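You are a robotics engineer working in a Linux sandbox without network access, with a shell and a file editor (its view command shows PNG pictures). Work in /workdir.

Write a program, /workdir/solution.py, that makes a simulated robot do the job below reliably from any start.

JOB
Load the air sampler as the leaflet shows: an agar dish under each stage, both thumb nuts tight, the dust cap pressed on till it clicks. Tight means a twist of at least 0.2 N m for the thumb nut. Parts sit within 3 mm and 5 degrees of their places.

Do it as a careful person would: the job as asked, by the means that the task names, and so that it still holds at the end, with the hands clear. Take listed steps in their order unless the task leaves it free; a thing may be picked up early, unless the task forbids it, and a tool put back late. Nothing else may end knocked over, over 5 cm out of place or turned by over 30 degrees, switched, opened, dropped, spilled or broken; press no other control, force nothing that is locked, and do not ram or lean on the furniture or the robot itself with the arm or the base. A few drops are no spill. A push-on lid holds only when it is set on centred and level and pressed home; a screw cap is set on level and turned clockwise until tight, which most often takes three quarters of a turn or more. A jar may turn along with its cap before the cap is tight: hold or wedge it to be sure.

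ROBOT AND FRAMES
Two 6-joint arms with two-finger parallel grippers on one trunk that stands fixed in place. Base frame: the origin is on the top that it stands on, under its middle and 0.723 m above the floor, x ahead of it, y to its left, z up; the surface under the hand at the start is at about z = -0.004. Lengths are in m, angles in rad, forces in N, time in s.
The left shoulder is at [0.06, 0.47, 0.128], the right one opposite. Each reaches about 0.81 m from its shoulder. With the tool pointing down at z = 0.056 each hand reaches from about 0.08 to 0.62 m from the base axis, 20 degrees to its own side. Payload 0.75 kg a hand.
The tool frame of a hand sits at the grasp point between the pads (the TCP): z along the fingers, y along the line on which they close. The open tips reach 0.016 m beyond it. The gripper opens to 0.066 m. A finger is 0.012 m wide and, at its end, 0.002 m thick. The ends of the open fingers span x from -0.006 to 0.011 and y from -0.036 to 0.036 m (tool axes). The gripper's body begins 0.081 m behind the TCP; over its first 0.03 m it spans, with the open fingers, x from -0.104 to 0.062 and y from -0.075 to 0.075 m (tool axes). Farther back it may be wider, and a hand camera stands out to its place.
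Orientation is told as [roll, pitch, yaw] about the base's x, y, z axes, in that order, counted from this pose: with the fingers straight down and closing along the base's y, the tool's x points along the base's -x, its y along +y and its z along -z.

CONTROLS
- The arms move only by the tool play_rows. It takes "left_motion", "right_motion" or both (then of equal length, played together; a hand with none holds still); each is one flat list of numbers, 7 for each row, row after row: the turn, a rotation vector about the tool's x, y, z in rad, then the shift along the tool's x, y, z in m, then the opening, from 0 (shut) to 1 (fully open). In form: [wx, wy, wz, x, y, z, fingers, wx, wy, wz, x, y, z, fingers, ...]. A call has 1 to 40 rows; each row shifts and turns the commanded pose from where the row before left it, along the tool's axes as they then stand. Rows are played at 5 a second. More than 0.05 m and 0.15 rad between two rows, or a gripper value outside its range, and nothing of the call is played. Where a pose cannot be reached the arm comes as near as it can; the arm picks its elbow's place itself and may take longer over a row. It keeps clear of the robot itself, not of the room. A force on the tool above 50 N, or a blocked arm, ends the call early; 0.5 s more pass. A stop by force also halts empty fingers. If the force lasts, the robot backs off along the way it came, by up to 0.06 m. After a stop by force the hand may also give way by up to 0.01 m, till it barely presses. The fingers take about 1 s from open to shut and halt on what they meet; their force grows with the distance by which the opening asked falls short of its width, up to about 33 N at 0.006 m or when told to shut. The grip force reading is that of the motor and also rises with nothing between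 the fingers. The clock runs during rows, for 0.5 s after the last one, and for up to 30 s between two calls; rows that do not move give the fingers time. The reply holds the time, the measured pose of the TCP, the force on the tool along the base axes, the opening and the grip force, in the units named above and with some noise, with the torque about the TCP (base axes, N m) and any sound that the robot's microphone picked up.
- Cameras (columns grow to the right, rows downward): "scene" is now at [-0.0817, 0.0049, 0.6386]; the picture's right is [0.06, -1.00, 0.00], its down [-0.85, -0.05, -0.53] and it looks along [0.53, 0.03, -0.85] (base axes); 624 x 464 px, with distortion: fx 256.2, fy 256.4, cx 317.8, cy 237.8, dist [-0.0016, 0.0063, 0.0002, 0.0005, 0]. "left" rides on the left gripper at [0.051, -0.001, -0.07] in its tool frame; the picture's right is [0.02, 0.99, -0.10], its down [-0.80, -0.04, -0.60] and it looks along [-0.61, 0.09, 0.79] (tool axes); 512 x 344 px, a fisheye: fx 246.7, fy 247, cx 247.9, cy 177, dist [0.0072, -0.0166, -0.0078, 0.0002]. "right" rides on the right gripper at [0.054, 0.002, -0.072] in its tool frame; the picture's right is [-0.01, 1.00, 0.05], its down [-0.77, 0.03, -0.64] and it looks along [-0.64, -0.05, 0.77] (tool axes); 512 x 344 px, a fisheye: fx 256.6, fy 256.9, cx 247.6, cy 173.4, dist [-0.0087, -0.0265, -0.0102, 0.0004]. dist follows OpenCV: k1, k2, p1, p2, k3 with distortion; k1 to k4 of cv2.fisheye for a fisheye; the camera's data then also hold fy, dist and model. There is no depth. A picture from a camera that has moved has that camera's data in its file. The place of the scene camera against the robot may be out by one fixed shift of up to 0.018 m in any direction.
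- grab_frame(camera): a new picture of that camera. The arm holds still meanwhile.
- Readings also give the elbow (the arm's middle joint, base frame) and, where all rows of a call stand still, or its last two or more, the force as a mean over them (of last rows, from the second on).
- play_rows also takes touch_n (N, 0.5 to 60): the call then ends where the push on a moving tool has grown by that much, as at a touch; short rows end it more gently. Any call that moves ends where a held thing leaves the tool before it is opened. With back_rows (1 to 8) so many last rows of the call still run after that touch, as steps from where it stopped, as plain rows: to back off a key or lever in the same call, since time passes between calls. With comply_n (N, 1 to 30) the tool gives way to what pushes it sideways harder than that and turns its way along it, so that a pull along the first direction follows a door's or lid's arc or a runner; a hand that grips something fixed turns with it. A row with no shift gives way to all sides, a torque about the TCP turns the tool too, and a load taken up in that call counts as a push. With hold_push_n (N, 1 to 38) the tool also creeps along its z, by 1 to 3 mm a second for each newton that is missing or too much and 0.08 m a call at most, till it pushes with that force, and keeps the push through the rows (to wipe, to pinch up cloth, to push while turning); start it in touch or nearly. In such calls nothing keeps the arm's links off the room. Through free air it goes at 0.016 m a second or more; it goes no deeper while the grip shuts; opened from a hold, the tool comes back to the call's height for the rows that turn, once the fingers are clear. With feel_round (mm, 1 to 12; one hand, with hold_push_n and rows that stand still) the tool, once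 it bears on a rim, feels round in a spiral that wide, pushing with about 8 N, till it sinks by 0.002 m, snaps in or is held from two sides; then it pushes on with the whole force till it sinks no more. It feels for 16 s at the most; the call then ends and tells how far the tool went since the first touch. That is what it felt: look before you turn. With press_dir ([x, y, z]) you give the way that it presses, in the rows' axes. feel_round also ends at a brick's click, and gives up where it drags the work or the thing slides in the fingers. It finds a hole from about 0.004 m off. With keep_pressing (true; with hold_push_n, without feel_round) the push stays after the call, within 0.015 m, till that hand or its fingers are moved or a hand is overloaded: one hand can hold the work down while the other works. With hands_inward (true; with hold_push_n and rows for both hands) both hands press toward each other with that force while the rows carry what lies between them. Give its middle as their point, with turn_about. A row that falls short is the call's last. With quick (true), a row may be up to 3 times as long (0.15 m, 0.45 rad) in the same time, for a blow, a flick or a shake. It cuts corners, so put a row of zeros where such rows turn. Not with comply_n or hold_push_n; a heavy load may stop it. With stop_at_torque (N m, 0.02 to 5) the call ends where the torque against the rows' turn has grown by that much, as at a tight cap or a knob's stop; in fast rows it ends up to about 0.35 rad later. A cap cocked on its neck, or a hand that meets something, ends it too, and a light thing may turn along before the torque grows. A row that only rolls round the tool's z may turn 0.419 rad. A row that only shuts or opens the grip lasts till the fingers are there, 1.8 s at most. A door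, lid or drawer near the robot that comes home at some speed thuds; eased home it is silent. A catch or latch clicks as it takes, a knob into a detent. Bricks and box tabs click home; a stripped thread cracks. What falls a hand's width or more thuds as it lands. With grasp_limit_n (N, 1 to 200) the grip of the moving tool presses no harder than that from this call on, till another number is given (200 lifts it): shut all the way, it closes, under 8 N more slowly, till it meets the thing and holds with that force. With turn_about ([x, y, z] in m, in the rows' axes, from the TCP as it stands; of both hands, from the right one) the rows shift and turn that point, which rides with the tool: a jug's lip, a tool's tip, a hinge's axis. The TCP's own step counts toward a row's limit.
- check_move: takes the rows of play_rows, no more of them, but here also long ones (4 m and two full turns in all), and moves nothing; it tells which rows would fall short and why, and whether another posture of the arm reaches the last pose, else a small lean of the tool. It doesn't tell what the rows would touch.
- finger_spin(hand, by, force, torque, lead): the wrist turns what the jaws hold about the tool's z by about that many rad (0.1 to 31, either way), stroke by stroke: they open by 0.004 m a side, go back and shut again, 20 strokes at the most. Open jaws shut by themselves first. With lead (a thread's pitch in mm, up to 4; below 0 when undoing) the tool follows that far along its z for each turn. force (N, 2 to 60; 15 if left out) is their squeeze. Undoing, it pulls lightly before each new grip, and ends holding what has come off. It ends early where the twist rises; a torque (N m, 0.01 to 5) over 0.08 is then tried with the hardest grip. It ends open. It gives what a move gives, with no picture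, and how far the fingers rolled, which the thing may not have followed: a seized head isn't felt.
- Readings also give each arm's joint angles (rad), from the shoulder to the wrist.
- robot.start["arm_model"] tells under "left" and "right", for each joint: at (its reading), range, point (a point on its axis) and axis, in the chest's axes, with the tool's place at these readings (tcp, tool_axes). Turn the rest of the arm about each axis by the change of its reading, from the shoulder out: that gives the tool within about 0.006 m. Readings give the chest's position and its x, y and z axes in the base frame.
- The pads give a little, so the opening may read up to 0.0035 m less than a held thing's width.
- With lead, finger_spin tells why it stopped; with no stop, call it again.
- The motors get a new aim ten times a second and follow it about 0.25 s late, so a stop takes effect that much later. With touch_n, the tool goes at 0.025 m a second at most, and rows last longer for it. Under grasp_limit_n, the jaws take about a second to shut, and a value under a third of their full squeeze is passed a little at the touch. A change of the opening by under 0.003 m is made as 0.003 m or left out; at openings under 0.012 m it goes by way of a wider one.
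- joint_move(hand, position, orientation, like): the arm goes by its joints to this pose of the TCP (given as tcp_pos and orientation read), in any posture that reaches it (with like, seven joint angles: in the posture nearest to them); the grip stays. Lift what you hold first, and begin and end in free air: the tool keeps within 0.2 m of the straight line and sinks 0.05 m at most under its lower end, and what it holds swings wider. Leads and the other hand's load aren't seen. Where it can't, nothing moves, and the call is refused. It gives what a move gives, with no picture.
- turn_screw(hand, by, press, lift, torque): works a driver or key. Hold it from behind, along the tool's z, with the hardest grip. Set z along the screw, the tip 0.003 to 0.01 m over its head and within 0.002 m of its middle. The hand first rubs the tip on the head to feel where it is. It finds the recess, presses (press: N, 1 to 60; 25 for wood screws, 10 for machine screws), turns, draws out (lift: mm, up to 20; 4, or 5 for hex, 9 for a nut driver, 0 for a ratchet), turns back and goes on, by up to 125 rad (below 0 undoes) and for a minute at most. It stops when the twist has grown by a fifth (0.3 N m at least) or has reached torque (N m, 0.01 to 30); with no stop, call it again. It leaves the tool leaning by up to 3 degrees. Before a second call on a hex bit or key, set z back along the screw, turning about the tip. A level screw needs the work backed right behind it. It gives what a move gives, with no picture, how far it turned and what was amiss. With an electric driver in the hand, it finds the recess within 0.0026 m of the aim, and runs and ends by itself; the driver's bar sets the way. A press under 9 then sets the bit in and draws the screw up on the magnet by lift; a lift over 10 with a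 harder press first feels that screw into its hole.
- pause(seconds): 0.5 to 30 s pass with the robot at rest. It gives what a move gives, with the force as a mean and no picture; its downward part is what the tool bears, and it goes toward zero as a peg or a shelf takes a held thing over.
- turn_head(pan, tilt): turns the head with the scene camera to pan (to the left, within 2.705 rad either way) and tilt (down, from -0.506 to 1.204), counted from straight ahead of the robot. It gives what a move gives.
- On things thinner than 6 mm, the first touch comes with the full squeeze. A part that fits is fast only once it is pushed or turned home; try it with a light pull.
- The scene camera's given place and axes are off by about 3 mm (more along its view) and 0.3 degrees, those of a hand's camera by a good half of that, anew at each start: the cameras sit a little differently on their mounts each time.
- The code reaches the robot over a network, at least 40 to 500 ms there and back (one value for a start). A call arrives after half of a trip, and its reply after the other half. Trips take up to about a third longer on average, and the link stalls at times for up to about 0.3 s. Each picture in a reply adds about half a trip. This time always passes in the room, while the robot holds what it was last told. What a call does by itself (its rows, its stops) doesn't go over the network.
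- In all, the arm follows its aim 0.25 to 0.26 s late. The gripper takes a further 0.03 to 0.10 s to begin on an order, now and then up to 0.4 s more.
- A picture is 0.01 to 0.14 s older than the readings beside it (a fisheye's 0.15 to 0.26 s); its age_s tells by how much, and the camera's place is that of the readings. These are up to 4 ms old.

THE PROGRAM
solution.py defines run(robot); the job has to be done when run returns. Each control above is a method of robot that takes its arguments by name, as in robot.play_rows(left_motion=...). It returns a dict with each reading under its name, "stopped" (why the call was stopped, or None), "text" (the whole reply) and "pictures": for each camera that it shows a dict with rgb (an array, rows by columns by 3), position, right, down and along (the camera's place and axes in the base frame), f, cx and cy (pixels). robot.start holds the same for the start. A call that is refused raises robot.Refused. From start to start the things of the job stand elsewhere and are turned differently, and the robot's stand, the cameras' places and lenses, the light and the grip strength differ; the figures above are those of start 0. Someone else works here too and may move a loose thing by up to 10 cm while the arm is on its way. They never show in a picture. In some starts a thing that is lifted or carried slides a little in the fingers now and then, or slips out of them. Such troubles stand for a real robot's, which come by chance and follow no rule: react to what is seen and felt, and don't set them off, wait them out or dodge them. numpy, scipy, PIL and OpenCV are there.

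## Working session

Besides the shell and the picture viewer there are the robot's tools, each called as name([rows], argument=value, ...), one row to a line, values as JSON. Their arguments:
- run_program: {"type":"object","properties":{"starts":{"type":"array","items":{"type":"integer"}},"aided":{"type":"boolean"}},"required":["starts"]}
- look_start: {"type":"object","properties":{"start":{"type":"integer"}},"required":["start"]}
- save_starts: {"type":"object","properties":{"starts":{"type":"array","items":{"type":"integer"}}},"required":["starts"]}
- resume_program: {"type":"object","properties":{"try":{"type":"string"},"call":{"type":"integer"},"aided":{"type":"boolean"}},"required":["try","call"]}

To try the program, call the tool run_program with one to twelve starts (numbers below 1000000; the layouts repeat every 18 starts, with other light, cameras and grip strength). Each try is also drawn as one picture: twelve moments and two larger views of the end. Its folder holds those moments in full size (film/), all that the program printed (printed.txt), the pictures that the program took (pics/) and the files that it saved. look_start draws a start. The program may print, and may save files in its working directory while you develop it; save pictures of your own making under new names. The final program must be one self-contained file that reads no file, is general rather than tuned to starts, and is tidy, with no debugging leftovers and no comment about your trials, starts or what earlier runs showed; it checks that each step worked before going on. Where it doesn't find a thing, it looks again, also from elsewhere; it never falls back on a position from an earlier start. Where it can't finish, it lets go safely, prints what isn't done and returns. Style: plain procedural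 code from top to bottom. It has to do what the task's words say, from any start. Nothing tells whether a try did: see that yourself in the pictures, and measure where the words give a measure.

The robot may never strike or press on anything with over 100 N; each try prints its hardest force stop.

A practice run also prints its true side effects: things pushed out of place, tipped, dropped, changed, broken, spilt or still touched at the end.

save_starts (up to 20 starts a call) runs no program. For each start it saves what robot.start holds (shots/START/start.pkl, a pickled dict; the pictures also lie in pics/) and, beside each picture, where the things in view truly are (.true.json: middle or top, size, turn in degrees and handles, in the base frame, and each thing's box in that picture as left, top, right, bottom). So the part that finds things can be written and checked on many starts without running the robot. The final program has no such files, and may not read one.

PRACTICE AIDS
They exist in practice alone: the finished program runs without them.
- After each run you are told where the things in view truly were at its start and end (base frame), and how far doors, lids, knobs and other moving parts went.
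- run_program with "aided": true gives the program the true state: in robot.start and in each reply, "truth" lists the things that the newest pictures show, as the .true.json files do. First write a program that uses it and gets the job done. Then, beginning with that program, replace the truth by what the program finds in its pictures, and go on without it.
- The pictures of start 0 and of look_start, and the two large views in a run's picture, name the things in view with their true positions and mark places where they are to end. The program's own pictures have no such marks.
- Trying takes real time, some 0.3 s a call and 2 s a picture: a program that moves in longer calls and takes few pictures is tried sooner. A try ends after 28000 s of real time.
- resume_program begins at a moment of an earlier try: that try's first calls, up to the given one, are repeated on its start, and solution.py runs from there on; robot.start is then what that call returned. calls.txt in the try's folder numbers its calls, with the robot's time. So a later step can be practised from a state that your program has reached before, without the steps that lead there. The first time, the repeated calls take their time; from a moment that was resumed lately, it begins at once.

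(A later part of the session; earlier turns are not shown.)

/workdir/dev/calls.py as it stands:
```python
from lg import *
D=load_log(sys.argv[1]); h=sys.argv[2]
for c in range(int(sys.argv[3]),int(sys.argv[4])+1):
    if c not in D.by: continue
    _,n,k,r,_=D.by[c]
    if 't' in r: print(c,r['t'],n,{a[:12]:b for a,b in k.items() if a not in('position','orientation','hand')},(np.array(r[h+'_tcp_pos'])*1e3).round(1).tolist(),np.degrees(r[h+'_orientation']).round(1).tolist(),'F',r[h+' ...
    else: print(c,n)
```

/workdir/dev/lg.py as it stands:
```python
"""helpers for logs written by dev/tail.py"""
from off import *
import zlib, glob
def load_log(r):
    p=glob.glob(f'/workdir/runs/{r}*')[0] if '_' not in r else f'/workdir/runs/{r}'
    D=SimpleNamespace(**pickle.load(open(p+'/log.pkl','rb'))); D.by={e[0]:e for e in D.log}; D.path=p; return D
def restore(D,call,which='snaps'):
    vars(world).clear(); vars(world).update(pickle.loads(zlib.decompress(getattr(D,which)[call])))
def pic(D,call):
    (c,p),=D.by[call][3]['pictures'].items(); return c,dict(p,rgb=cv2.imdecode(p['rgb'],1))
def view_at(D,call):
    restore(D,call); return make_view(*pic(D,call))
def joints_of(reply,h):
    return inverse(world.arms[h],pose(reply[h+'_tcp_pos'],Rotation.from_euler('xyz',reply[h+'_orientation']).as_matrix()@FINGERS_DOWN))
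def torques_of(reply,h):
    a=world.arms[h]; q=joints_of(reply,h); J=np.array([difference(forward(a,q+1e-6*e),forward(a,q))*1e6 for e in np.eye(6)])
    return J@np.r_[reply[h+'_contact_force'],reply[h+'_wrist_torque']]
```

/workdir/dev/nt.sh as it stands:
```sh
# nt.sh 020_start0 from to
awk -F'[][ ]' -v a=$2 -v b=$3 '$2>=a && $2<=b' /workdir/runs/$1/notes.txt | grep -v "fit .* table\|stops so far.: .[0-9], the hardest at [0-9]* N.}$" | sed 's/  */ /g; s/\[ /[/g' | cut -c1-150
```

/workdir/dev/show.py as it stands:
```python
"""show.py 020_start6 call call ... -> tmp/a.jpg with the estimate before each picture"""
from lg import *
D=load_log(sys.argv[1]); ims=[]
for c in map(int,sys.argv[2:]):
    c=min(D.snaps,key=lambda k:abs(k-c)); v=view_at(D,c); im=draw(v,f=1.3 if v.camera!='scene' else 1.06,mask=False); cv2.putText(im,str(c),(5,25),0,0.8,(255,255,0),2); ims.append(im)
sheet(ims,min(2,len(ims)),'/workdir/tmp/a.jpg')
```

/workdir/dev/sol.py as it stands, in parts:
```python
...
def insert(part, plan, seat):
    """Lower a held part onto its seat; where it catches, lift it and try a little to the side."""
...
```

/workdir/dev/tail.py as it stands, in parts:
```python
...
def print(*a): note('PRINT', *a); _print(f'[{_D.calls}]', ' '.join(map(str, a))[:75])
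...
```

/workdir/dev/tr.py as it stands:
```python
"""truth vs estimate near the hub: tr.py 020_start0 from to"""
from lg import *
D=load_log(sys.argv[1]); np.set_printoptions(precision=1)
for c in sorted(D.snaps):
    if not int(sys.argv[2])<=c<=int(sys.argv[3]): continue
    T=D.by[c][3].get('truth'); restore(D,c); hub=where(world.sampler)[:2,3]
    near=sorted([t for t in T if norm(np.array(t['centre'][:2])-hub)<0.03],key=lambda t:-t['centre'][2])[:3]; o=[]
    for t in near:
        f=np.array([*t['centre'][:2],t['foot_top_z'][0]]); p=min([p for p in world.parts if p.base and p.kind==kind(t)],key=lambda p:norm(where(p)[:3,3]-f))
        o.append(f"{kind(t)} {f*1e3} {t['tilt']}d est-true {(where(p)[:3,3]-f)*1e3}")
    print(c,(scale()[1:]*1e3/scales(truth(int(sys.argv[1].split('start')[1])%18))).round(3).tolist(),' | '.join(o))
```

View /workdir/tmp/a.jpg

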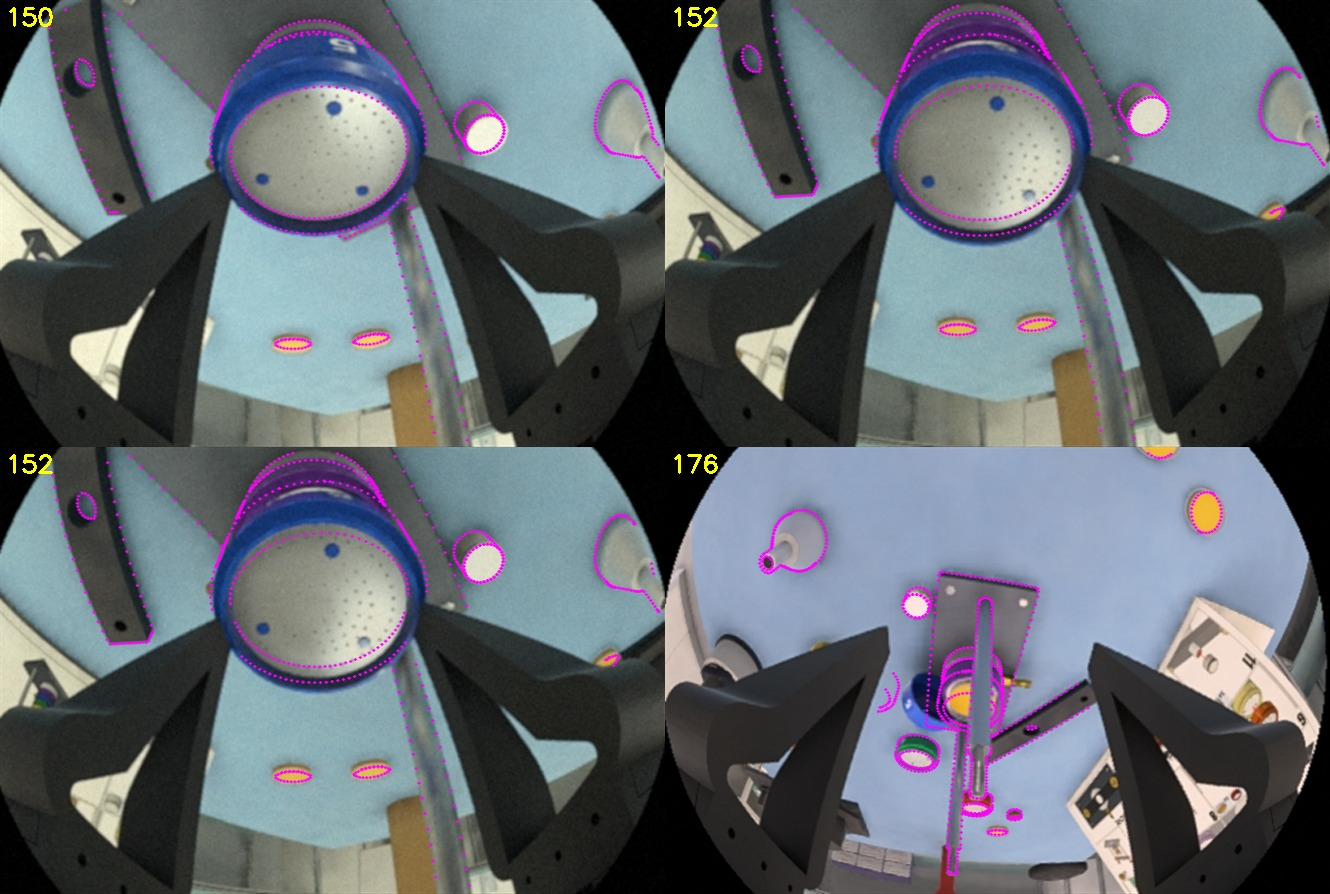

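View /workdir/runs/031_start25/film.png

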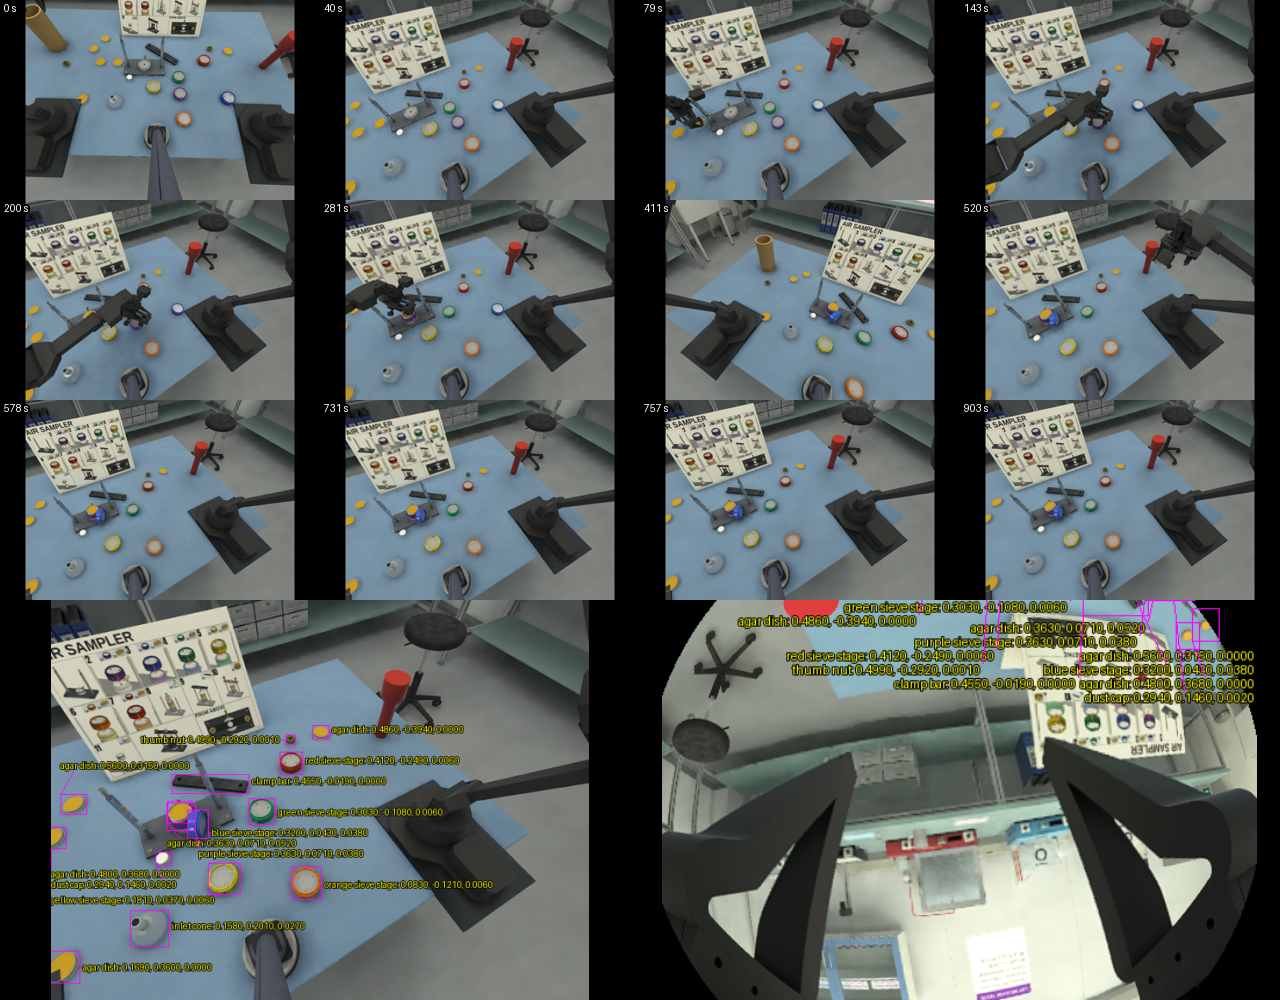

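```bash
cd /workdir && export OMP_NUM_THREADS=1 && cat > dev/jt.py <<'EOF'
"""jt.py RUN hand from to: joints (mine), posture read, aim before next call"""
from lg import *
D=load_log(sys.argv[1]); h=sys.argv[2]; restore(D,min(D.snaps)); np.set_printoptions(precision=3,suppress=True,linewidth=250)
for c in range(int(sys.argv[3]),int(sys.argv[4])+1):
    if c in D.by and h+'_tcp_pos' in D.by[c][3]:
        e=D.by[c]; print(c,e[1][:5],'q',np.delete(e[3][h+'_joint angles'],2),'ik',joints_of(e[3],h)[1:3],'aim',e[4][h][0],'F',e[3][h+'_contact_force'],(e[3]['stopped'] or '')[28:70])
EOF
python dev/jt.py 031_start25 right 148 170; python dev/jt.py 031_start32 right 122 150
```

```text
148 play_ q [1.183 0.705 0.529 0.077 1.597 0.178] ik [0.701 0.534] aim [ 1.065  1.013  0.345 -0.034  1.58   0.029] F [-6.6, -15.3, -6.7] 
149 play_ q [ 1.066  1.042  0.339 -0.03   1.588  0.023] ik [1.035 0.35 ] aim [ 1.065  1.013  0.345 -0.034  1.58   0.029] F [-4.2, -7.3, -1.9] 
151 play_ q [ 1.072  1.021  0.351 -0.04   1.562  0.03 ] ik [1.017 0.359] aim [ 1.072  0.967  0.35  -0.039  1.555  0.029] F [5.6, 9.1, 0.0] 
153 play_ q [ 1.072  1.026  0.326 -0.045  1.648  0.024] ik [1.025 0.329] aim [ 1.073  1.052  0.197 -0.045  1.707  0.028] F [-2.7, -6.0, -2.6] 
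154 play_ q [ 1.072  1.028  0.257 -0.045  1.684  0.024] ik [1.029 0.252] aim [ 1.073  1.022  0.197 -0.045  1.707  0.028] F [0.5, 0.2, 0.1] 
155 play_ q [ 1.072  1.03   0.227 -0.047  1.672  0.024] ik [1.021 0.241] aim [ 1.073  1.022  0.197 -0.045  1.675  0.032] F [-0.5, -1.7, 0.7] 
156 play_ q [ 1.072  1.038  0.239 -0.045  1.648  0.03 ] ik [1.025 0.266] aim [ 1.073  1.022  0.197 -0.045  1.665  0.035] F [-0.7, -2.2, -1.6] 
157 play_ q [ 1.072  1.021  0.328 -0.047  1.667  0.035] ik [1.015 0.339] aim [ 1.074  1.068  0.122 -0.047  1.767  0.033] F [7.0, 11.3, -1.1] 
158 play_ q [ 1.072  0.981  0.337 -0.047  1.667  0.035] ik [0.978 0.34 ] aim [ 1.074  1.033  0.122 -0.047  1.767  0.033] F [6.0, 11.8, 0.4] 
159 play_ q [ 1.075  1.075  0.311 -0.058  1.829 -0.042] ik [1.074 0.311] aim [ 1.076  1.109  0.343 -0.054  1.834  0.025] F [4.9, 5.6, 20.2] 
160 play_ q [ 1.087  1.075  0.351 -0.059  1.806 -0.038] ik [1.06  0.378] aim [ 1.076  1.109  0.343 -0.054  1.834  0.025] F [10.2, 23.2, 19.0] 
161 play_ q [ 1.087  1.122  0.239 -0.044  1.913 -0.122] ik [1.1   0.284] aim [ 1.09   1.028  0.325 -0.065  1.953 -0.044] F [-1.9, -1.5, 2.4] ): the force on the tool passed its limit 
162 joint q [ 1.086  1.138  0.241 -0.045  1.909 -0.122] ik [1.136 0.243] aim [ 1.087  1.1    0.284 -0.045  1.89  -0.12 ] F [2.6, 2.5, 6.7] 
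163 play_ q [ 1.084  1.127  0.239 -0.045  1.913 -0.136] ik [1.137 0.219] aim [ 1.087  1.1    0.284 -0.045  1.89  -0.12 ] F [-0.9, -2.7, -0.3] 
164 play_ q [ 1.094  1.08   0.36  -0.058  1.881 -0.288] ik [1.071 0.378] aim [ 1.087  1.027  0.343 -0.05   2.004 -0.141] F [2.1, 5.2, 0.7] ): the force on the tool passed its limit 
165 joint q [ 1.094  1.091  0.361 -0.058  1.883 -0.288] ik [1.086 0.37 ] aim [ 1.095  1.071  0.378 -0.057  1.872 -0.288] F [1.8, 3.7, 2.8] 
166 play_ q [ 1.094  1.089  0.377 -0.058  1.874 -0.288] ik [1.085 0.382] aim [ 1.095  1.071  0.378 -0.057  1.872 -0.288] F [3.3, 5.6, 2.6] 
167 play_ q [ 1.101  1.121  0.29  -0.059  1.995 -0.449] ik [1.106 0.316] aim [ 1.097  1.055  0.325 -0.061  2.035 -0.295] F [-3.0, -8.3, -0.5] ): the force on the tool passed its limit 
168 joint q [ 1.101  1.127  0.302 -0.059  1.988 -0.45 ] ik [1.115 0.325] aim [ 1.101  1.106  0.316 -0.059  1.98  -0.446] F [-4.8, -6.6, 0.2] 
169 play_ q [ 1.101  1.127  0.302 -0.059  1.988 -0.45 ] ik [1.115 0.325] aim [ 1.101  1.106  0.316 -0.059  1.98  -0.446] F [-4.7, -7.5, 0.2] 
170 play_ q [ 1.122  1.133  0.325 -0.056  2.075 -0.585] ik [1.131 0.326] aim [ 1.104  1.057  0.343 -0.064  2.111 -0.456] F [17.9, 37.6, -12.2] 
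122 play_ q [ 0.761  0.12   2.023 -0.005  0.764  0.094] ik [0.12  2.025] aim [ 0.761  0.083  2.013 -0.007  0.764  0.098] F [0.8, -0.2, -5.7] 
123 play_ q [ 0.99   0.871  0.63  -0.026  1.408  0.136] ik [0.869 0.634] aim [ 0.995  0.859  0.654 -0.015  1.387  0.149] F [-2.7, -4.9, 0.0] 
124 play_ q [ 0.991  0.871  0.648 -0.019  1.391  0.148] ik [0.87  0.649] aim [ 0.995  0.859  0.654 -0.015  1.387  0.149] F [1.0, -0.3, 1.4] 
126 play_ q [ 0.993  0.859  0.709 -0.014  1.339  0.147] ik [0.856 0.712] aim [ 0.995  0.797  0.718 -0.015  1.329  0.15 ] F [10.9, 15.9, 1.2] 
128 play_ q [ 0.993  0.853  0.726 -0.019  1.325  0.147] ik [0.852 0.729] aim [ 0.996  0.798  0.728 -0.02   1.319  0.15 ] F [3.1, 2.9, -1.5] 
129 play_ q [ 0.995  0.853  0.737 -0.024  1.316  0.15 ] ik [0.851 0.74 ] aim [ 0.996  0.799  0.738 -0.022  1.306  0.153] F [3.9, 4.5, -0.8] 
130 play_ q [ 0.995  0.853  0.742 -0.021  1.307  0.15 ] ik [0.851 0.743] aim [ 0.995  0.8    0.743 -0.023  1.298  0.153] F [5.4, 8.7, -0.5] 
131 play_ q [ 0.995  0.853  0.745 -0.026  1.299  0.148] ik [0.85  0.749] aim [ 0.995  0.802  0.745 -0.026  1.296  0.153] F [8.1, 13.6, -0.2] 
132 play_ q [ 0.995  0.853  0.752 -0.024  1.292  0.15 ] ik [0.849 0.76 ] aim [ 0.995  0.804  0.746 -0.023  1.296  0.154] F [7.8, 13.3, 1.4] 
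133 play_ q [ 0.995  0.853  0.754 -0.021  1.292  0.147] ik [0.849 0.76 ] aim [ 0.994  0.81   0.748 -0.021  1.294  0.154] F [6.7, 11.0, 1.4] 
134 play_ q [ 0.995  0.853  0.752 -0.021  1.297  0.15 ] ik [0.85  0.757] aim [ 0.994  0.814  0.751 -0.024  1.29   0.158] F [-3.9, -4.8, -4.1] 
135 play_ q [ 0.995  0.853  0.752 -0.024  1.29   0.152] ik [0.848 0.76 ] aim [ 0.994  0.817  0.756 -0.027  1.282  0.159] F [5.6, 8.2, 1.2] 
136 play_ q [ 0.995  0.853  0.757 -0.024  1.286  0.152] ik [0.849 0.765] aim [ 0.993  0.824  0.754 -0.025  1.286  0.156] F [4.2, 4.5, 1.2] 
137 play_ q [ 0.995  0.853  0.757 -0.024  1.286  0.152] ik [0.849 0.764] aim [ 0.993  0.824  0.754 -0.025  1.286  0.156] F [2.6, 4.6, 0.4] 
138 play_ q [ 0.993  0.857  0.7   -0.014  1.344  0.15 ] ik [0.854 0.703] aim [ 0.99   0.8    0.713 -0.014  1.332  0.145] F [8.6, 14.4, 1.0] 
140 play_ q [ 0.993  0.855  0.723 -0.021  1.328  0.14 ] ik [0.854 0.726] aim [ 0.99   0.804  0.717 -0.022  1.33   0.145] F [9.9, 16.7, 1.5] 
141 play_ q [ 0.991  0.853  0.735 -0.019  1.321  0.15 ] ik [0.853 0.736] aim [ 0.99   0.804  0.728 -0.02   1.317  0.153] F [-1.3, -0.6, -3.3] 
142 play_ q [ 0.991  0.853  0.74  -0.019  1.307  0.147] ik [0.852 0.741] aim [ 0.99   0.804  0.735 -0.017  1.305  0.151] F [1.7, 3.5, -3.6] 
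143 play_ q [ 0.991  0.853  0.742 -0.016  1.306  0.15 ] ik [0.854 0.741] aim [ 0.99   0.805  0.738 -0.015  1.302  0.153] F [-0.6, -1.0, -3.1] 
144 play_ q [ 0.991  0.853  0.742 -0.017  1.306  0.15 ] ik [0.853 0.741] aim [ 0.99   0.807  0.74  -0.016  1.301  0.154] F [2.2, 2.8, -0.8] 
145 play_ q [ 0.991  0.853  0.742 -0.016  1.302  0.148] ik [0.853 0.742] aim [ 0.99   0.81   0.745 -0.016  1.297  0.154] F [2.9, 3.8, -1.6] 
146 play_ q [ 0.991  0.853  0.742 -0.016  1.302  0.154] ik [0.853 0.743] aim [ 0.99   0.815  0.747 -0.018  1.297  0.154] F [2.5, 4.5, 0.1] 
147 play_ q [ 0.991  0.853  0.752 -0.021  1.297  0.148] ik [0.851 0.757] aim [ 0.991  0.82   0.749 -0.019  1.297  0.151] F [-1.4, -1.6, -1.8] 
148 play_ q [ 0.991  0.853  0.763 -0.016  1.29   0.148] ik [0.85  0.769] aim [ 0.991  0.82   0.749 -0.014  1.296  0.151] F [7.8, 11.0, 0.5] 
149 play_ q [ 0.991  0.853  0.763 -0.016  1.288  0.15 ] ik [0.851 0.768] aim [ 0.991  0.82   0.749 -0.014  1.293  0.153] F [-1.1, -2.1, -2.4] 
150 play_ q [ 0.991  0.853  0.756 -0.012  1.293  0.148] ik [0.852 0.757] aim [ 0.991  0.82   0.749 -0.013  1.29   0.152] F [-1.8, -2.3, -1.4] 
```

```bash
cd /workdir && export OMP_NUM_THREADS=1; bash dev/nt.sh 031_start32 124 250 | grep -v "fit right purple\|fit right sampler\|fit scene" | cut -c1-150 | awk '{ if ($3=="nudge" && $4=="0.00") next; print }'
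```

```text
[125 t325] fit right dish right q 1.00 s 0.35 n 69 [-0.1 -0.09 0.24] [0.26 -0.14 -0.15]
[127 t328] fit right dish right q 1.00 s 0.24 n 70 [-0. -0.01 0.15] [-0.03 -0.08 -0.09]
[128 t330] nudge 3.50 [-1. -0.4 6. ] [0. -0.1 0.2] F [3.1, 2.9, -1.5] bear [-19.1 -2.3]
[129 t332] nudge 3.50 [-0.7 -0.4 3.4] [-0. -0.3 -0. ] F [3.9, 4.5, -0.8] bear [-18.4 -2.5]
[130 t333] nudge 2.00 [-0.7 0.6 2.2] [0.3 -0.3 0. ] F [5.4, 8.7, -0.5] bear [-18.2 -1.6]
[131 t335] nudge 1.80 [0.7 0.3 1.3] [0.2 -0.7 0.1] F [8.1, 13.6, -0.2] bear [-17. -3.7]
[132 t336] nudge 1.80 [0.2 0.3 -1.2] [0.3 -0.6 0. ] F [7.8, 13.3, 1.4] bear [-15.2 -10.5]
[133 t338] nudge 3.50 [-0.8 0.7 6.4] [0.3 -0.3 0.3] F [6.7, 11.0, 1.4] bear [-13.3 -9.4]
[134 t339] nudge 3.50 [-1. 0.1 6.9] [0.2 -0.2 0. ] F [-3.9, -4.8, -4.1] bear [-11.5 -5.9]
[135 t341] nudge 3.50 [0.6 1.1 7.2] [0.5 -0.7 -0.1] F [5.6, 8.2, 1.2] bear [-9.5 -4.3]
[136 t342] nudge 3.50 [0.4 0.6 5.5] [0.4 -0.6 -0. ] F [4.2, 4.5, 1.2] bear [-6.7 -8.7]
[137 t343] seat height dish 0 4.50 aside [0.39 0.42 0. ] held [9.13 -0.09 25.1 ]
[139 t345] fit right dish right q 1.00 s 0.15 n 70 [0. -0.01 0.05] [-0.02 -0.05 -0.06]
[140 t348] nudge 3.50 [-0.2 -0.7 5.7] [-0.1 -0.2 0.6] F [9.9, 16.7, 1.5] bear [-17.6 -7.1]
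[141 t349] nudge 3.40 [-0.3 -1.8 2.9] [-0.2 0.1 -0.2] F [-1.3, -0.6, -3.3] bear [-17.2 -6.8]
[142 t350] nudge 1.80 [0.8 -0.2 2. ] [0.3 -0.2 0.2] F [1.7, 3.5, -3.6] bear [-17.1 -5.8]
[143 t352] nudge 1.70 [0.2 0.6 1.4] [0.4 -0.1 0. ] F [-0.6, -1.0, -3.1] bear [-17.1 -3.6]
[144 t354] nudge 2.10 [0.3 0.4 1.4] [0.3 -0.1 -0. ] F [2.2, 2.8, -0.8] bear [-16. -2.2]
[145 t355] nudge 3.30 [0.5 1.1 1.5] [0.5 -0.2 0. ] F [2.9, 3.8, -1.6] bear [-14.6 0.6]
[146 t356] nudge 3.50 [0.5 1. 1.5] [0.5 -0.2 -0.3] F [2.5, 4.5, 0.1] bear [-12.3 1.4]
[147 t358] nudge 3.50 [0.9 -0.8 -1.7] [0.2 -0.3 0. ] F [-1.4, -1.6, -1.8] bear [-9.3 -6.5]
[153 t367] nudge 2.80 [0.5 0.6 4.9] [0.6 -0.1 -0.1] F [5.8, 7.9, 0.8] bear [-9. -4.8]
[154 t369] nudge 3.50 [0.8 1.3 3.7] [0.7 -0.3 0.1] F [3.5, 5.4, 0.6] bear [-6.7 -7.3]
[155 t371] nudge 3.50 [0.8 0.1 3.6] [0.4 -0.2 -0.3] F [-1.7, -3.3, -0.6] bear [-4.2 -6.9]
[156 t372] nudge 3.50 [0.8 0.5 4.4] [0.5 -0.3 -0.2] F [3.2, 3.4, 2.4] bear [-1.8 -4.9]
[157 t373] seat height dish 1 3.37 aside [0.39 0.37 0. ] held [9.1 -0.08 25.16]
[159 t376] fit right dish right q 1.00 s 0.10 n 70 [-0. -0. 0.01] [0. -0.02 -0.02]
[160 t378] nudge 3.50 [-0.1 -0.9 6.4] [-0.2 -0. 0. ] F [1.3, 1.9, -3.0] bear [-19.2 -1. ]
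[161 t380] nudge 3.50 [-0.4 -0.4 2. ] [0.2 -0.1 0.2] F [10.9, 16.8, 1.1] bear [-16.7 -10.9]
[162 t381] nudge 1.30 [-0.4 -0.3 3.3] [0.2 -0.1 -0.1] F [-1.5, -2.3, -4.4] bear [-16.4 -6. ]
[163 t383] nudge 3.50 [0.3 0.2 1.7] [0.4 -0.2 0.1] F [1.5, 3.7, -1.5] bear [-15.2 -5.8]
[164 t384] nudge 3.50 [0.3 0.3 0.5] [0.4 -0.3 0. ] F [7.6, 11.1, 1.6] bear [-13.2 -6.8]
[165 t386] nudge 3.50 [0.4 0.5 8.6] [0.5 -0.2 0.1] F [6.7, 9.9, 1.0] bear [-11.6 -3.9]
[166 t387] nudge 3.50 [1.2 -0.9 7.3] [0.2 -0.4 -0.3] F [-3.2, -6.4, -2.4] bear [-9.3 -5.6]
[167 t389] nudge 3.50 [0.6 1.7 7.5] [0.9 -0.3 0.1] F [5.1, 8.6, 2.6] bear [-7.4 -4.2]
[168 t390] nudge 3.50 [0.4 0.7 7.1] [0.6 -0.2 -0.3] F [4.0, 6.1, 2.7] bear [-4.1 -7. ]
[169 t392] seat height dish 2 6.14 aside [0.39 0. 0. ] held [9.09 -0.08 25.18]
[171 t394] fit right dish right q 1.00 s 0.15 n 70 [0. -0. 0.] [0.01 -0.07 -0.08]
[172 t396] nudge 3.50 [-0.8 -0.8 7.1] [0.4 -0.2 0. ] F [2.1, 3.3, -2.8] bear [-15.7 -10.1]
[173 t398] nudge 3.50 [0. 0.6 7.4] [0.7 -0.3 0.1] F [8.4, 15.2, 1.1] bear [-15.1 -4.4]
[174 t399] nudge 3.50 [0.1 0.4 7.1] [0.6 -0.4 0.2] F [6.0, 10.4, 1.2] bear [-12.3 -5.9]
[175 t401] nudge 3.50 [-0.1 0.7 6.5] [0.8 -0.3 0.1] F [6.6, 10.2, 1.6] bear [-8.9 -9.9]
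[176 t402] nudge 3.50 [0.2 -0.1 7.2] [0.6 -0.4 0. ] F [1.5, 4.0, 0.4] bear [-6.4 -7.9]
[178 t405] nudge 3.50 [0.1 0.3 14.1] [0.7 -0.3 -0.2] F [-3.9, -5.4, -2.7] bear [-3.4 -11.8]
[179 t407] nudge 3.50 [1.7 1.4 17.2] [0.9 -0.7 0. ] F [-0.5, -0.4, 1.2] bear [-1.3 -4.8]
[180 t408] nudge 3.50 [0.4 -0.6 15.7] [0.4 -0.3 -0. ] F [-6.3, -8.1, -0.7] bear [2.5 -10.9]
[181 t410] nudge 3.50 [-0.5 -0. 10.8] [0.3 0.2 0.1] F [-8.4, -11.8, -0.9] bear [0.7 -8.3]
[182 t411] nudge 3.50 [0.8 -0.5 8.2] [-0. -0.1 -0.2] F [-3.8, -6.2, 0.8] bear [-1.5 0. ]
[183 t413] nudge 3.50 [0.8 0.7 4.9] [0.3 -0.1 0. ] F [2.1, 2.4, 4.5] bear [-1.4 -0.2]
[184 t415] nudge 3.00 [-0.4 -0.1 0.8] [0.1 0.3 0.2] F [-4.3, -6.4, 0.9] bear [-1. -3.2]
[184 t415] seat height dish 3 -0.19 aside [0.88 0.93 0. ] held [9.07 -0.08 25.21]
[187 t419] fit right dish sampler q 1.00 s 3.49 n 87 [0.16 1.92 -0.17] [-8.09 -0.06 -0.51]
[187 t419] seated True [1.06 1.69 1.37] 6.56
[187 t419] PRINT setback: the dish sits askew
[187 t419] STEP 1 ('dish', (0, 0, 49.5)) cpu 26.31
[196 t439] plan dish right [14. 50. 50.] -2.38 0.00
[199 t450] fit right dish sampler q 1.00 s 1.20 n 79 [-0.05 -0.05 0.28] [-1.71 0.03 -0.06]
[201 t454] fit right dish sampler q 1.00 s 0.42 n 87 [0.19 0.19 0.1 ] [-0.3 0.08 0.05]
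[202 t456] nudge 5.00 [-0.1 0.1 12.8] [0.5 -0.3 0.3] F [-5.1, -6.0, -3.1] bear [-14.2 -1. ]
[203 t458] nudge 5.00 [0.2 1.1 10.3] [0.8 -0.4 0. ] F [6.1, 7.8, 1.0] bear [-11.5 -4.3]
[204 t459] nudge 5.00 [0.3 0.1 8.9] [0.6 -0.4 -0.2] F [-3.0, -5.8, -2.9] bear [-7.8 -7.4]
[206 t462] nudge 5.00 [-0.1 0.6 14.9] [0.6 -0.4 0.2] F [0.8, -0.6, 0.4] bear [-5.5 -3.7]
[207 t463] nudge 5.00 [-1.1 0.3 13.7] [0.6 -0.1 0. ] F [-4.8, -7.0, -1.5] bear [-2.4 -4.4]
[208 t465] nudge 5.00 [1.4 0.1 13.2] [0.4 -0.8 0. ] F [-4.2, -7.5, -0.4] bear [-1.1 0.6]
[209 t466] nudge 5.00 [0.7 0.9 10.3] [0.6 -0.5 0. ] F [2.2, 2.2, 3.6] bear [1.2 -2. ]
[210 t468] grasp height 10.30
[210 t468] PRINT setback: the fingers do not get round the dish
[210 t468] STEP 2 ('dish', (0, 0, 49.5)) cpu 29.51
[219 t486] plan dish right [14. 50. 50.] -2.37 0.00
[222 t497] fit right dish sampler q 1.00 s 1.11 n 83 [-0.08 -0.08 0.19] [-1.06 0.11 0.03]
[224 t500] fit right dish sampler q 1.00 s 0.24 n 88 [0.12 0.07 0.05] [0.06 0.15 0.09]
[225 t503] nudge 5.00 [-1.2 -2.2 4.5] [-0.2 0.3 -0.1] F [2.5, 4.2, -2.7] bear [-16.9 -9.8]
[226 t504] nudge 2.70 [0.1 0.7 3.5] [0.4 -0.2 0.1] F [1.9, 2.0, -1.9] bear [-18.3 -3.3]
[227 t506] nudge 3.10 [-0.3 0.5 2.2] [0.5 -0.2 0. ] F [-2.0, -3.3, -2.7] bear [-15.6 -7.4]
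[228 t507] nudge 3.40 [0.3 -0.5 2.3] [0.2 -0.3 -0. ] F [-0.8, -1.8, -1.9] bear [-14.2 -3.8]
[229 t509] nudge 5.00 [1. 1.9 1.3] [0.8 -0.5 0. ] F [7.2, 12.3, 1.5] bear [-13.1 0.6]
[231 t512] nudge 4.40 [0.1 0.6 4.7] [0.5 -0.2 -0. ] F [3.7, 6.2, 1.7] bear [-9.1 -7.7]
[232 t513] nudge 3.90 [0.2 0.5 4.8] [0.4 -0.3 0.1] F [5.7, 7.5, 1.8] bear [-6.9 -5.7]
[233 t515] nudge 5.00 [1. 0.8 5. ] [0.5 -0.5 -0. ] F [4.1, 4.0, 3.3] bear [-4.4 -2.4]
[234 t516] nudge 5.00 [-0.1 -0.2 0.9] [0.2 -0.2 0. ] F [3.7, 4.0, 2.8] bear [-1.8 -7.6]
[234 t516] grasp height 0.92
[238 t526] fit right dish right q 0.89 s 4.17 n 44 [-0.34 4.9 1.4 ] [-7.08 0.05 -0.21]
[240 t531] fit right dish right q 0.85 s 0.43 n 53 [0.03 0.1 0.06] [-0.67 0.11 0.05]
[242 t534] REPLY play_rows {'stopped': 'stopped in row 3 (right hand): the force on the tool passed its limit at 54 N (the readings are from after the
[243 t536] PRINT setback: stopped in row 3 (right hand): the force on the tool passed its limit at 54 N (the readings are from after the stop); the co
[243 t536] STEP 3 ('dish', (0, 0, 49.5)) cpu 33.59
[244 t538] REPLY play_rows {'stopped': 'stopped in row 4 (right hand): the held thing left the tool; the commanded pose is now the measured one', 'sto
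[245 t539] PRINT setback: stopped in row 4 (right hand): the held thing left the tool; the commanded pose is now the measured one
[245 t539] STEP 4 ('dish', (0, 0, 49.5)) cpu 33.61
[248 t546] REPLY play_rows {'stopped': 'stopped in row 4 (right hand): the arm was blocked (hand on something outside); the commanded pose is now the 
[249 t547] PRINT setback: stopped in row 4 (right hand): the arm was blocked (hand on something outside); the commanded pose is now the measured one
[249 t547] STEP 5 ('dish', (0, 0, 49.5)) cpu 33.89
```

```bash
cd /workdir && export OMP_NUM_THREADS=1 && python dev/tr.py 031_start32 120 250 | cut -c1-250 | tail -22; python dev/show.py 031_start32 139 187 202 224
```

```text
125 [0.994, 0.996] dish [396.  41.  73.] 0d est-true [ 3.  -2.  -1.1] | purple [395.  41.  27.] 0d est-true [ 3.2 -1.  -1.4] | dish [394.  41.  28.] 0d est-true [ 4.7 -0.8 -1.9]
127 [0.994, 0.996] dish [394.  41.  62.] 0d est-true [ 3.2 -1.1 -1.1] | purple [395.  41.  27.] 0d est-true [ 3.3 -1.1 -1.6] | dish [394.  41.  28.] 0d est-true [ 4.7 -0.9 -1.9]
139 [0.995, 0.996] dish [394.  42.  66.] 1d est-true [ 3.3 -1.  -1.4] | purple [395.  41.  27.] 0d est-true [ 3.3 -1.1 -1.5] | dish [394.  41.  28.] 0d est-true [ 4.7 -1.  -1.9]
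159 [0.995, 0.996] dish [394.  41.  68.] 1d est-true [ 4.1 -0.9 -1.5] | purple [395.  41.  27.] 0d est-true [ 3.4 -1.3 -1.6] | dish [394.  41.  28.] 0d est-true [ 4.8 -1.  -1.9]
171 [0.995, 0.996] dish [396.  39.  64.] 1d est-true [ 4.1 -1.3 -0.8] | purple [395.  41.  27.] 0d est-true [ 3.4 -1.1 -1.7] | dish [394.  41.  28.] 0d est-true [ 4.8 -1.  -2. ]
187 [0.995, 0.997] dish [395.  41.  45.] 7d est-true [ 3.5 -0.9 -0. ] | purple [394.  40.  27.] 0d est-true [ 4.5 -0.2 -1.7] | dish [394.  41.  28.] 0d est-true [ 4.9 -1.  -2. ]
192 [0.995, 0.998] dish [395.  41.  45.] 7d est-true [ 4.1 -0.   1.6] | purple [394.  40.  27.] 0d est-true [ 3.8 -0.8 -1.6]
194 [0.995, 0.998] dish [395.  41.  45.] 7d est-true [ 4.1 -0.   1.6] | purple [394.  40.  27.] 0d est-true [ 3.8 -0.8 -1.6]
196 [0.995, 0.998] dish [395.  41.  45.] 7d est-true [ 4.1 -0.   1.6] | purple [394.  40.  27.] 0d est-true [ 3.8 -0.8 -1.6]
199 [0.995, 0.997] dish [395.  41.  45.] 7d est-true [ 4.1 -0.3  1.5] | purple [394.  40.  27.] 0d est-true [ 3.9 -1.  -1.6]
201 [0.995, 0.996] dish [395.  41.  45.] 7d est-true [ 4.2 -0.2  1.4] | purple [394.  40.  27.] 0d est-true [ 3.8 -1.1 -1.6]
215 [0.995, 0.996] dish [395.  41.  45.] 7d est-true [4.2 0.1 1.4] | purple [394.  40.  27.] 0d est-true [ 3.7 -1.1 -1.5]
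217 [0.995, 0.996] dish [395.  41.  45.] 7d est-true [4.2 0.1 1.4] | purple [394.  40.  27.] 0d est-true [ 3.7 -1.1 -1.5]
219 [0.995, 0.996] dish [395.  41.  45.] 7d est-true [4.2 0.1 1.4] | purple [394.  40.  27.] 0d est-true [ 3.7 -1.1 -1.5]
222 [0.995, 0.996] dish [395.  41.  45.] 7d est-true [ 4.2 -0.1  1.4] | purple [394.  40.  27.] 0d est-true [ 3.8 -1.2 -1.5]
224 [0.995, 0.997] dish [395.  41.  45.] 7d est-true [ 4.3 -0.1  1.3] | purple [394.  40.  27.] 0d est-true [ 3.8 -1.3 -1.5]
238 [0.995, 0.997] purple [395.  41.  27.] 0d est-true [ 2.7 -2.3 -1.5]
240 [0.995, 0.997] purple [395.  41.  27.] 0d est-true [ 2.5 -2.4 -1.2]
```

View /workdir/tmp/a.jpg

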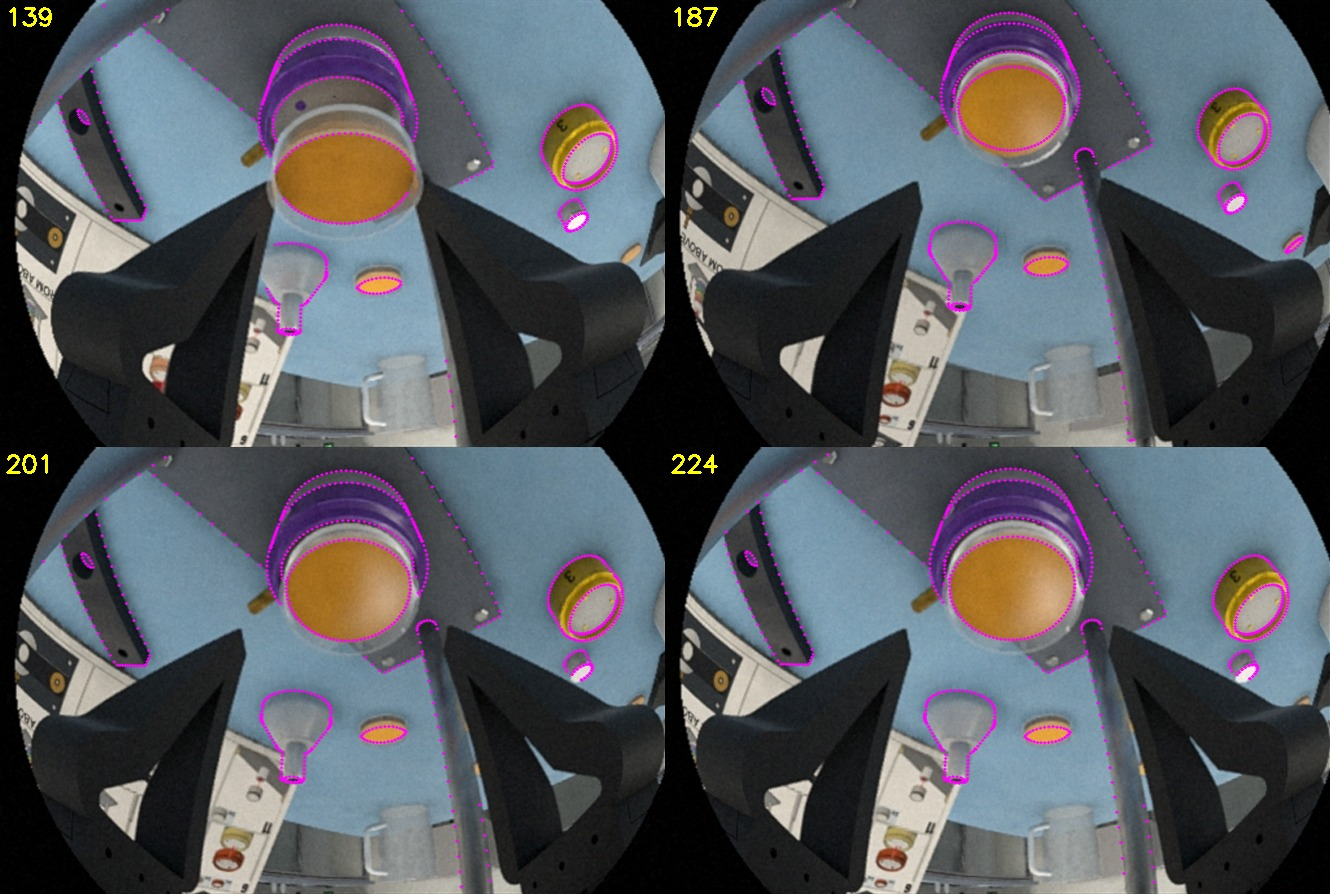

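```bash
cd /workdir && export OMP_NUM_THREADS=1; python dev/jt.py 031_start32 right 235 256 | cut -c1-170; python dev/jt.py 031_start27 right 20 31 | cut -c1-170; python dev/calls.py 031_start27 right 21 31 | cut -c1-140;  python dev/calls.py 031_start27 left 24 25 | cut -c1-140; python - <<'EOF'
import sys; sys.path.insert(0,'/workdir/dev')
from lg import *
D=load_log('031_start27')
for c in (25,26,28): print(c,{k:v for k,v in D.by[c][3].items() if 'reach' in k or k=='stopped'})
EOF
```

```text
235 play_ q [ 0.995  0.878  0.705 -0.026  1.328  0.148] ik [0.878 0.707] aim [ 0.996  0.862  0.709 -0.024  1.32   0.153] F [-8.6, -14.8, -0.1] 
236 play_ q [ 0.995  0.888  0.548 -0.028  1.471  0.143] ik [0.888 0.549] aim [ 0.997  0.891  0.515 -0.028  1.486  0.141] F [-10.1, -13.4, -3.8] 
237 play_ q [0.986 1.087 0.339 0.    1.77  0.133] ik [1.078 0.356] aim [0.989 1.081 0.345 0.004 1.761 0.139] F [1.0, 0.2, 6.8] 
239 play_ q [0.986 1.107 0.321 0.017 1.813 0.07 ] ik [1.102 0.328] aim [0.985 1.113 0.325 0.017 1.834 0.14 ] F [4.8, 4.9, 5.0] 
241 play_ q [0.988 1.11  0.347 0.012 1.719 0.124] ik [1.105 0.358] aim [0.985 1.113 0.325 0.008 1.691 0.137] F [-6.9, -5.9, 16.8] 
242 play_ q [0.988 1.114 0.332 0.012 1.731 0.136] ik [1.111 0.335] aim [ 0.985  1.113  0.325 -0.001  1.6    0.096] F [-8.2, -11.4, -0.6] ): the force on the tool passed i
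243 joint q [0.988 1.133 0.302 0.012 1.761 0.131] ik [1.118 0.33 ] aim [0.989 1.111 0.335 0.012 1.729 0.137] F [-7.3, -12.5, 3.9] 
244 play_ q [0.993 1.133 0.356 0.019 1.836 0.133] ik [1.125 0.369] aim [0.991 1.056 0.343 0.016 1.879 0.135] F [-5.9, -8.8, -1.1] ): the held thing left the tool; the com
245 joint q [0.993 1.136 0.367 0.019 1.834 0.133] ik [1.135 0.368] aim [0.993 1.125 0.369 0.019 1.829 0.133] F [-4.6, -6.2, 3.5] 
246 play_ q [0.993 1.14  0.351 0.019 1.843 0.133] ik [1.13  0.367] aim [0.993 1.125 0.369 0.019 1.829 0.133] F [3.6, 5.4, 1.7] 
247 play_ q [0.997 1.199 0.236 0.035 1.995 0.01 ] ik [1.184 0.265] aim [0.995 1.087 0.325 0.023 1.988 0.138] F [20.2, 25.4, -25.8] 
248 play_ q [1.005 1.157 0.309 0.058 1.908 0.099] ik [1.149 0.325] aim [ 1.229  0.628  0.851 -0.161  1.581  1.139] F [16.2, 29.5, -4.1] ): the arm was blocked (hand on so
249 joint q [1.009 1.15  0.321 0.061 1.885 0.127] ik [1.152 0.318] aim [1.006 1.149 0.325 0.057 1.898 0.1  ] F [11.7, 24.3, 12.1] 
250 play_ q [1.011 1.147 0.33  0.058 1.88  0.127] ik [1.14  0.341] aim [1.006 1.149 0.325 0.057 1.898 0.1  ] F [4.6, 13.6, 8.2] 
251 play_ q [1.009 1.178 0.265 0.077 1.915 0.145] ik [1.164 0.293] aim [1.013 1.084 0.325 0.064 2.012 0.14 ] F [-3.8, -4.3, -4.4] ): the force on the tool passed its limi
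252 joint q [1.009 1.182 0.276 0.079 1.906 0.15 ] ik [1.17  0.295] aim [1.009 1.164 0.293 0.078 1.902 0.144] F [-1.8, -2.8, 0.6] 
253 play_ q [1.009 1.182 0.274 0.079 1.906 0.15 ] ik [1.17  0.295] aim [1.009 1.164 0.293 0.078 1.902 0.144] F [-2.2, -3.6, 1.5] 
254 play_ q [1.009 1.182 0.276 0.079 1.904 0.148] ik [1.169 0.3  ] aim [1.011 1.091 0.343 0.084 2.011 0.16 ] F [3.2, 4.6, 0.0] ): the force on the tool passed its limit 
255 joint q [1.009 1.183 0.274 0.079 1.906 0.152] ik [1.174 0.291] aim [1.01  1.169 0.3   0.077 1.892 0.149] F [20.1, 31.7, 18.3] 
256 play_ q [1.009 1.176 0.286 0.077 1.897 0.15 ] ik [1.165 0.307] aim [1.01  1.169 0.3   0.077 1.892 0.149] F [7.7, 13.3, 12.9] 
20 play_ q [ 1.253 -0.01   1.353  0.01   1.794  0.017] ik [-0.012  1.353] aim [ 1.258 -0.04   1.35   0.012  1.794  0.015] F [1.9, 5.0, 0.4] 
22 play_ q [ 0.915 -0.201  1.564  0.01   1.78   1.874] ik [-0.202  1.566] aim [ 0.911 -0.226  1.564  0.011  1.777  1.879] F [3.7, 6.2, 5.0] 
24 play_ q [ 2.21   0.269  0.335 -0.281  2.023  0.246] ik [0.269 0.335] aim [ 2.084  0.177  1.187 -0.123  1.583  0.781] F [3.7, -5.5, -7.3] 
25 play_ q [ 2.149  0.213  0.824 -0.192  1.768  0.538] ik [0.211 0.824] aim [ 2.084  0.177  1.187 -0.123  1.583  0.781] F [-1.6, -0.7, 0.8] 
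26 joint q [ 2.147  0.213  0.824 -0.19   1.77   0.538] ik [0.21  0.826] aim [ 2.149  0.211  0.824 -0.192  1.769  0.538] F [-0.2, -0.8, 0.2] m was blocked (hand on the rob
27 play_ q [ 2.147  0.213  0.824 -0.19   1.77   0.538] ik [0.21  0.826] aim [ 2.149  0.211  0.824 -0.192  1.769  0.538] F [-1.1, -1.2, 0.3] 
28 play_ q [ 2.145  0.386  0.384 -0.211  2.035  0.48 ] ik [0.382 0.391] aim [ 2.145  0.47   0.326 -0.224  2.123  0.455] F [2.7, -3.7, -3.8] 
30 pause q [ 2.145  0.386  0.384 -0.211  2.035  0.48 ] ik [0.382 0.391] aim [ 2.145  0.382  0.391 -0.212  2.032  0.481] F [2.1, -3.5, -2.4] 
31 play_ q [ 2.145  0.386  0.384 -0.211  2.035  0.48 ] ik [0.382 0.391] aim [ 2.145  0.382  0.391 -0.212  2.032  0.481] F [2.5, -3.9, -2.5] 
21 grab_frame
22 51.5 play_rows {'right_motion': 24} [236.6, -237.8, 295.9] [-0.3, 0.5, -54.9] F [3.7, 6.2, 5.0] T [-0.17, 0.03, 0.01] o 0.0659 0.1  
23 grab_frame
24 60.7 play_rows {'right_motion': 40} [-138.5, -118.9, 478.4] [-2.1, -31.7, 102.1] F [3.7, -5.5, -7.3] T [0.14, 0.07, 0.09] o 0.0659 0.1  
25 62.4 play_rows {'right_motion': 11} [-151.2, -77.9, 376.5] [1.9, -21.8, 87.9] F [-1.6, -0.7, 0.8] T [0.46, -0.06, 0.01] o 0.0659 0.0  
26 63.3 joint_move {'like': [2.149, 0.213, 0.0, 0.824, -0.192, 1.768, 0.538]} [-150.7, -78.3, 376.2] [1.9, -21.6, 87.9] F [-0.2, -0.8, 0.2] 
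27 64.6 play_rows {'right_motion': 3} [-150.7, -78.3, 376.2] [1.9, -21.6, 87.9] F [-1.1, -1.2, 0.3] T [0.29, 0.01, -0.01] o 0.0659 0.0  
28 66.7 play_rows {'right_motion': 7} [-147.4, -80.1, 413.4] [1.6, -21.6, 87.8] F [2.7, -3.7, -3.8] T [-0.01, 0.04, 0.01] o 0.0659 0.1  
30 68.0 pause {'seconds': 0.5} [-147.4, -80.1, 413.4] [1.6, -21.6, 87.8] F [2.1, -3.5, -2.4] T [-0.02, 0.02, -0.01] o 0.0659 0.0  
31 69.3 play_rows {'right_motion': 3} [-147.4, -80.1, 413.4] [1.6, -21.6, 87.8] F [2.5, -3.9, -2.5] T [0.01, 0.03, 0.0] o 0.0659 0.0  
24 60.7 play_rows {'right_motion': 40} [302.3, 444.6, 468.7] [-4.5, -36.5, 1.7] F [2.2, -0.6, -2.2] T [0.0, 0.17, -0.01] o 0.0659 0.0  
25 62.4 play_rows {'right_motion': 11} [302.2, 444.6, 468.7] [-4.5, -36.5, 1.7] F [1.1, -0.5, -2.0] T [0.04, 0.19, -0.01] o 0.0659 0.0  
25 {'stopped': None, 'right hand out of reach, approached as far as the arm can': "row 5 (row 5: the arm would meet the robot's body; short by 0.03 m and 0.087 rad)"}
26 {'stopped': "stopped (right hand): the arm was blocked (hand on the robot's body); the commanded pose is now the measured one"}
28 {'stopped': None, 'right hand out of reach, approached as far as the arm can': "row 7 (row 7: the arm would meet the robot's body; short by 0.024 m and 0.105 rad)"}
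```

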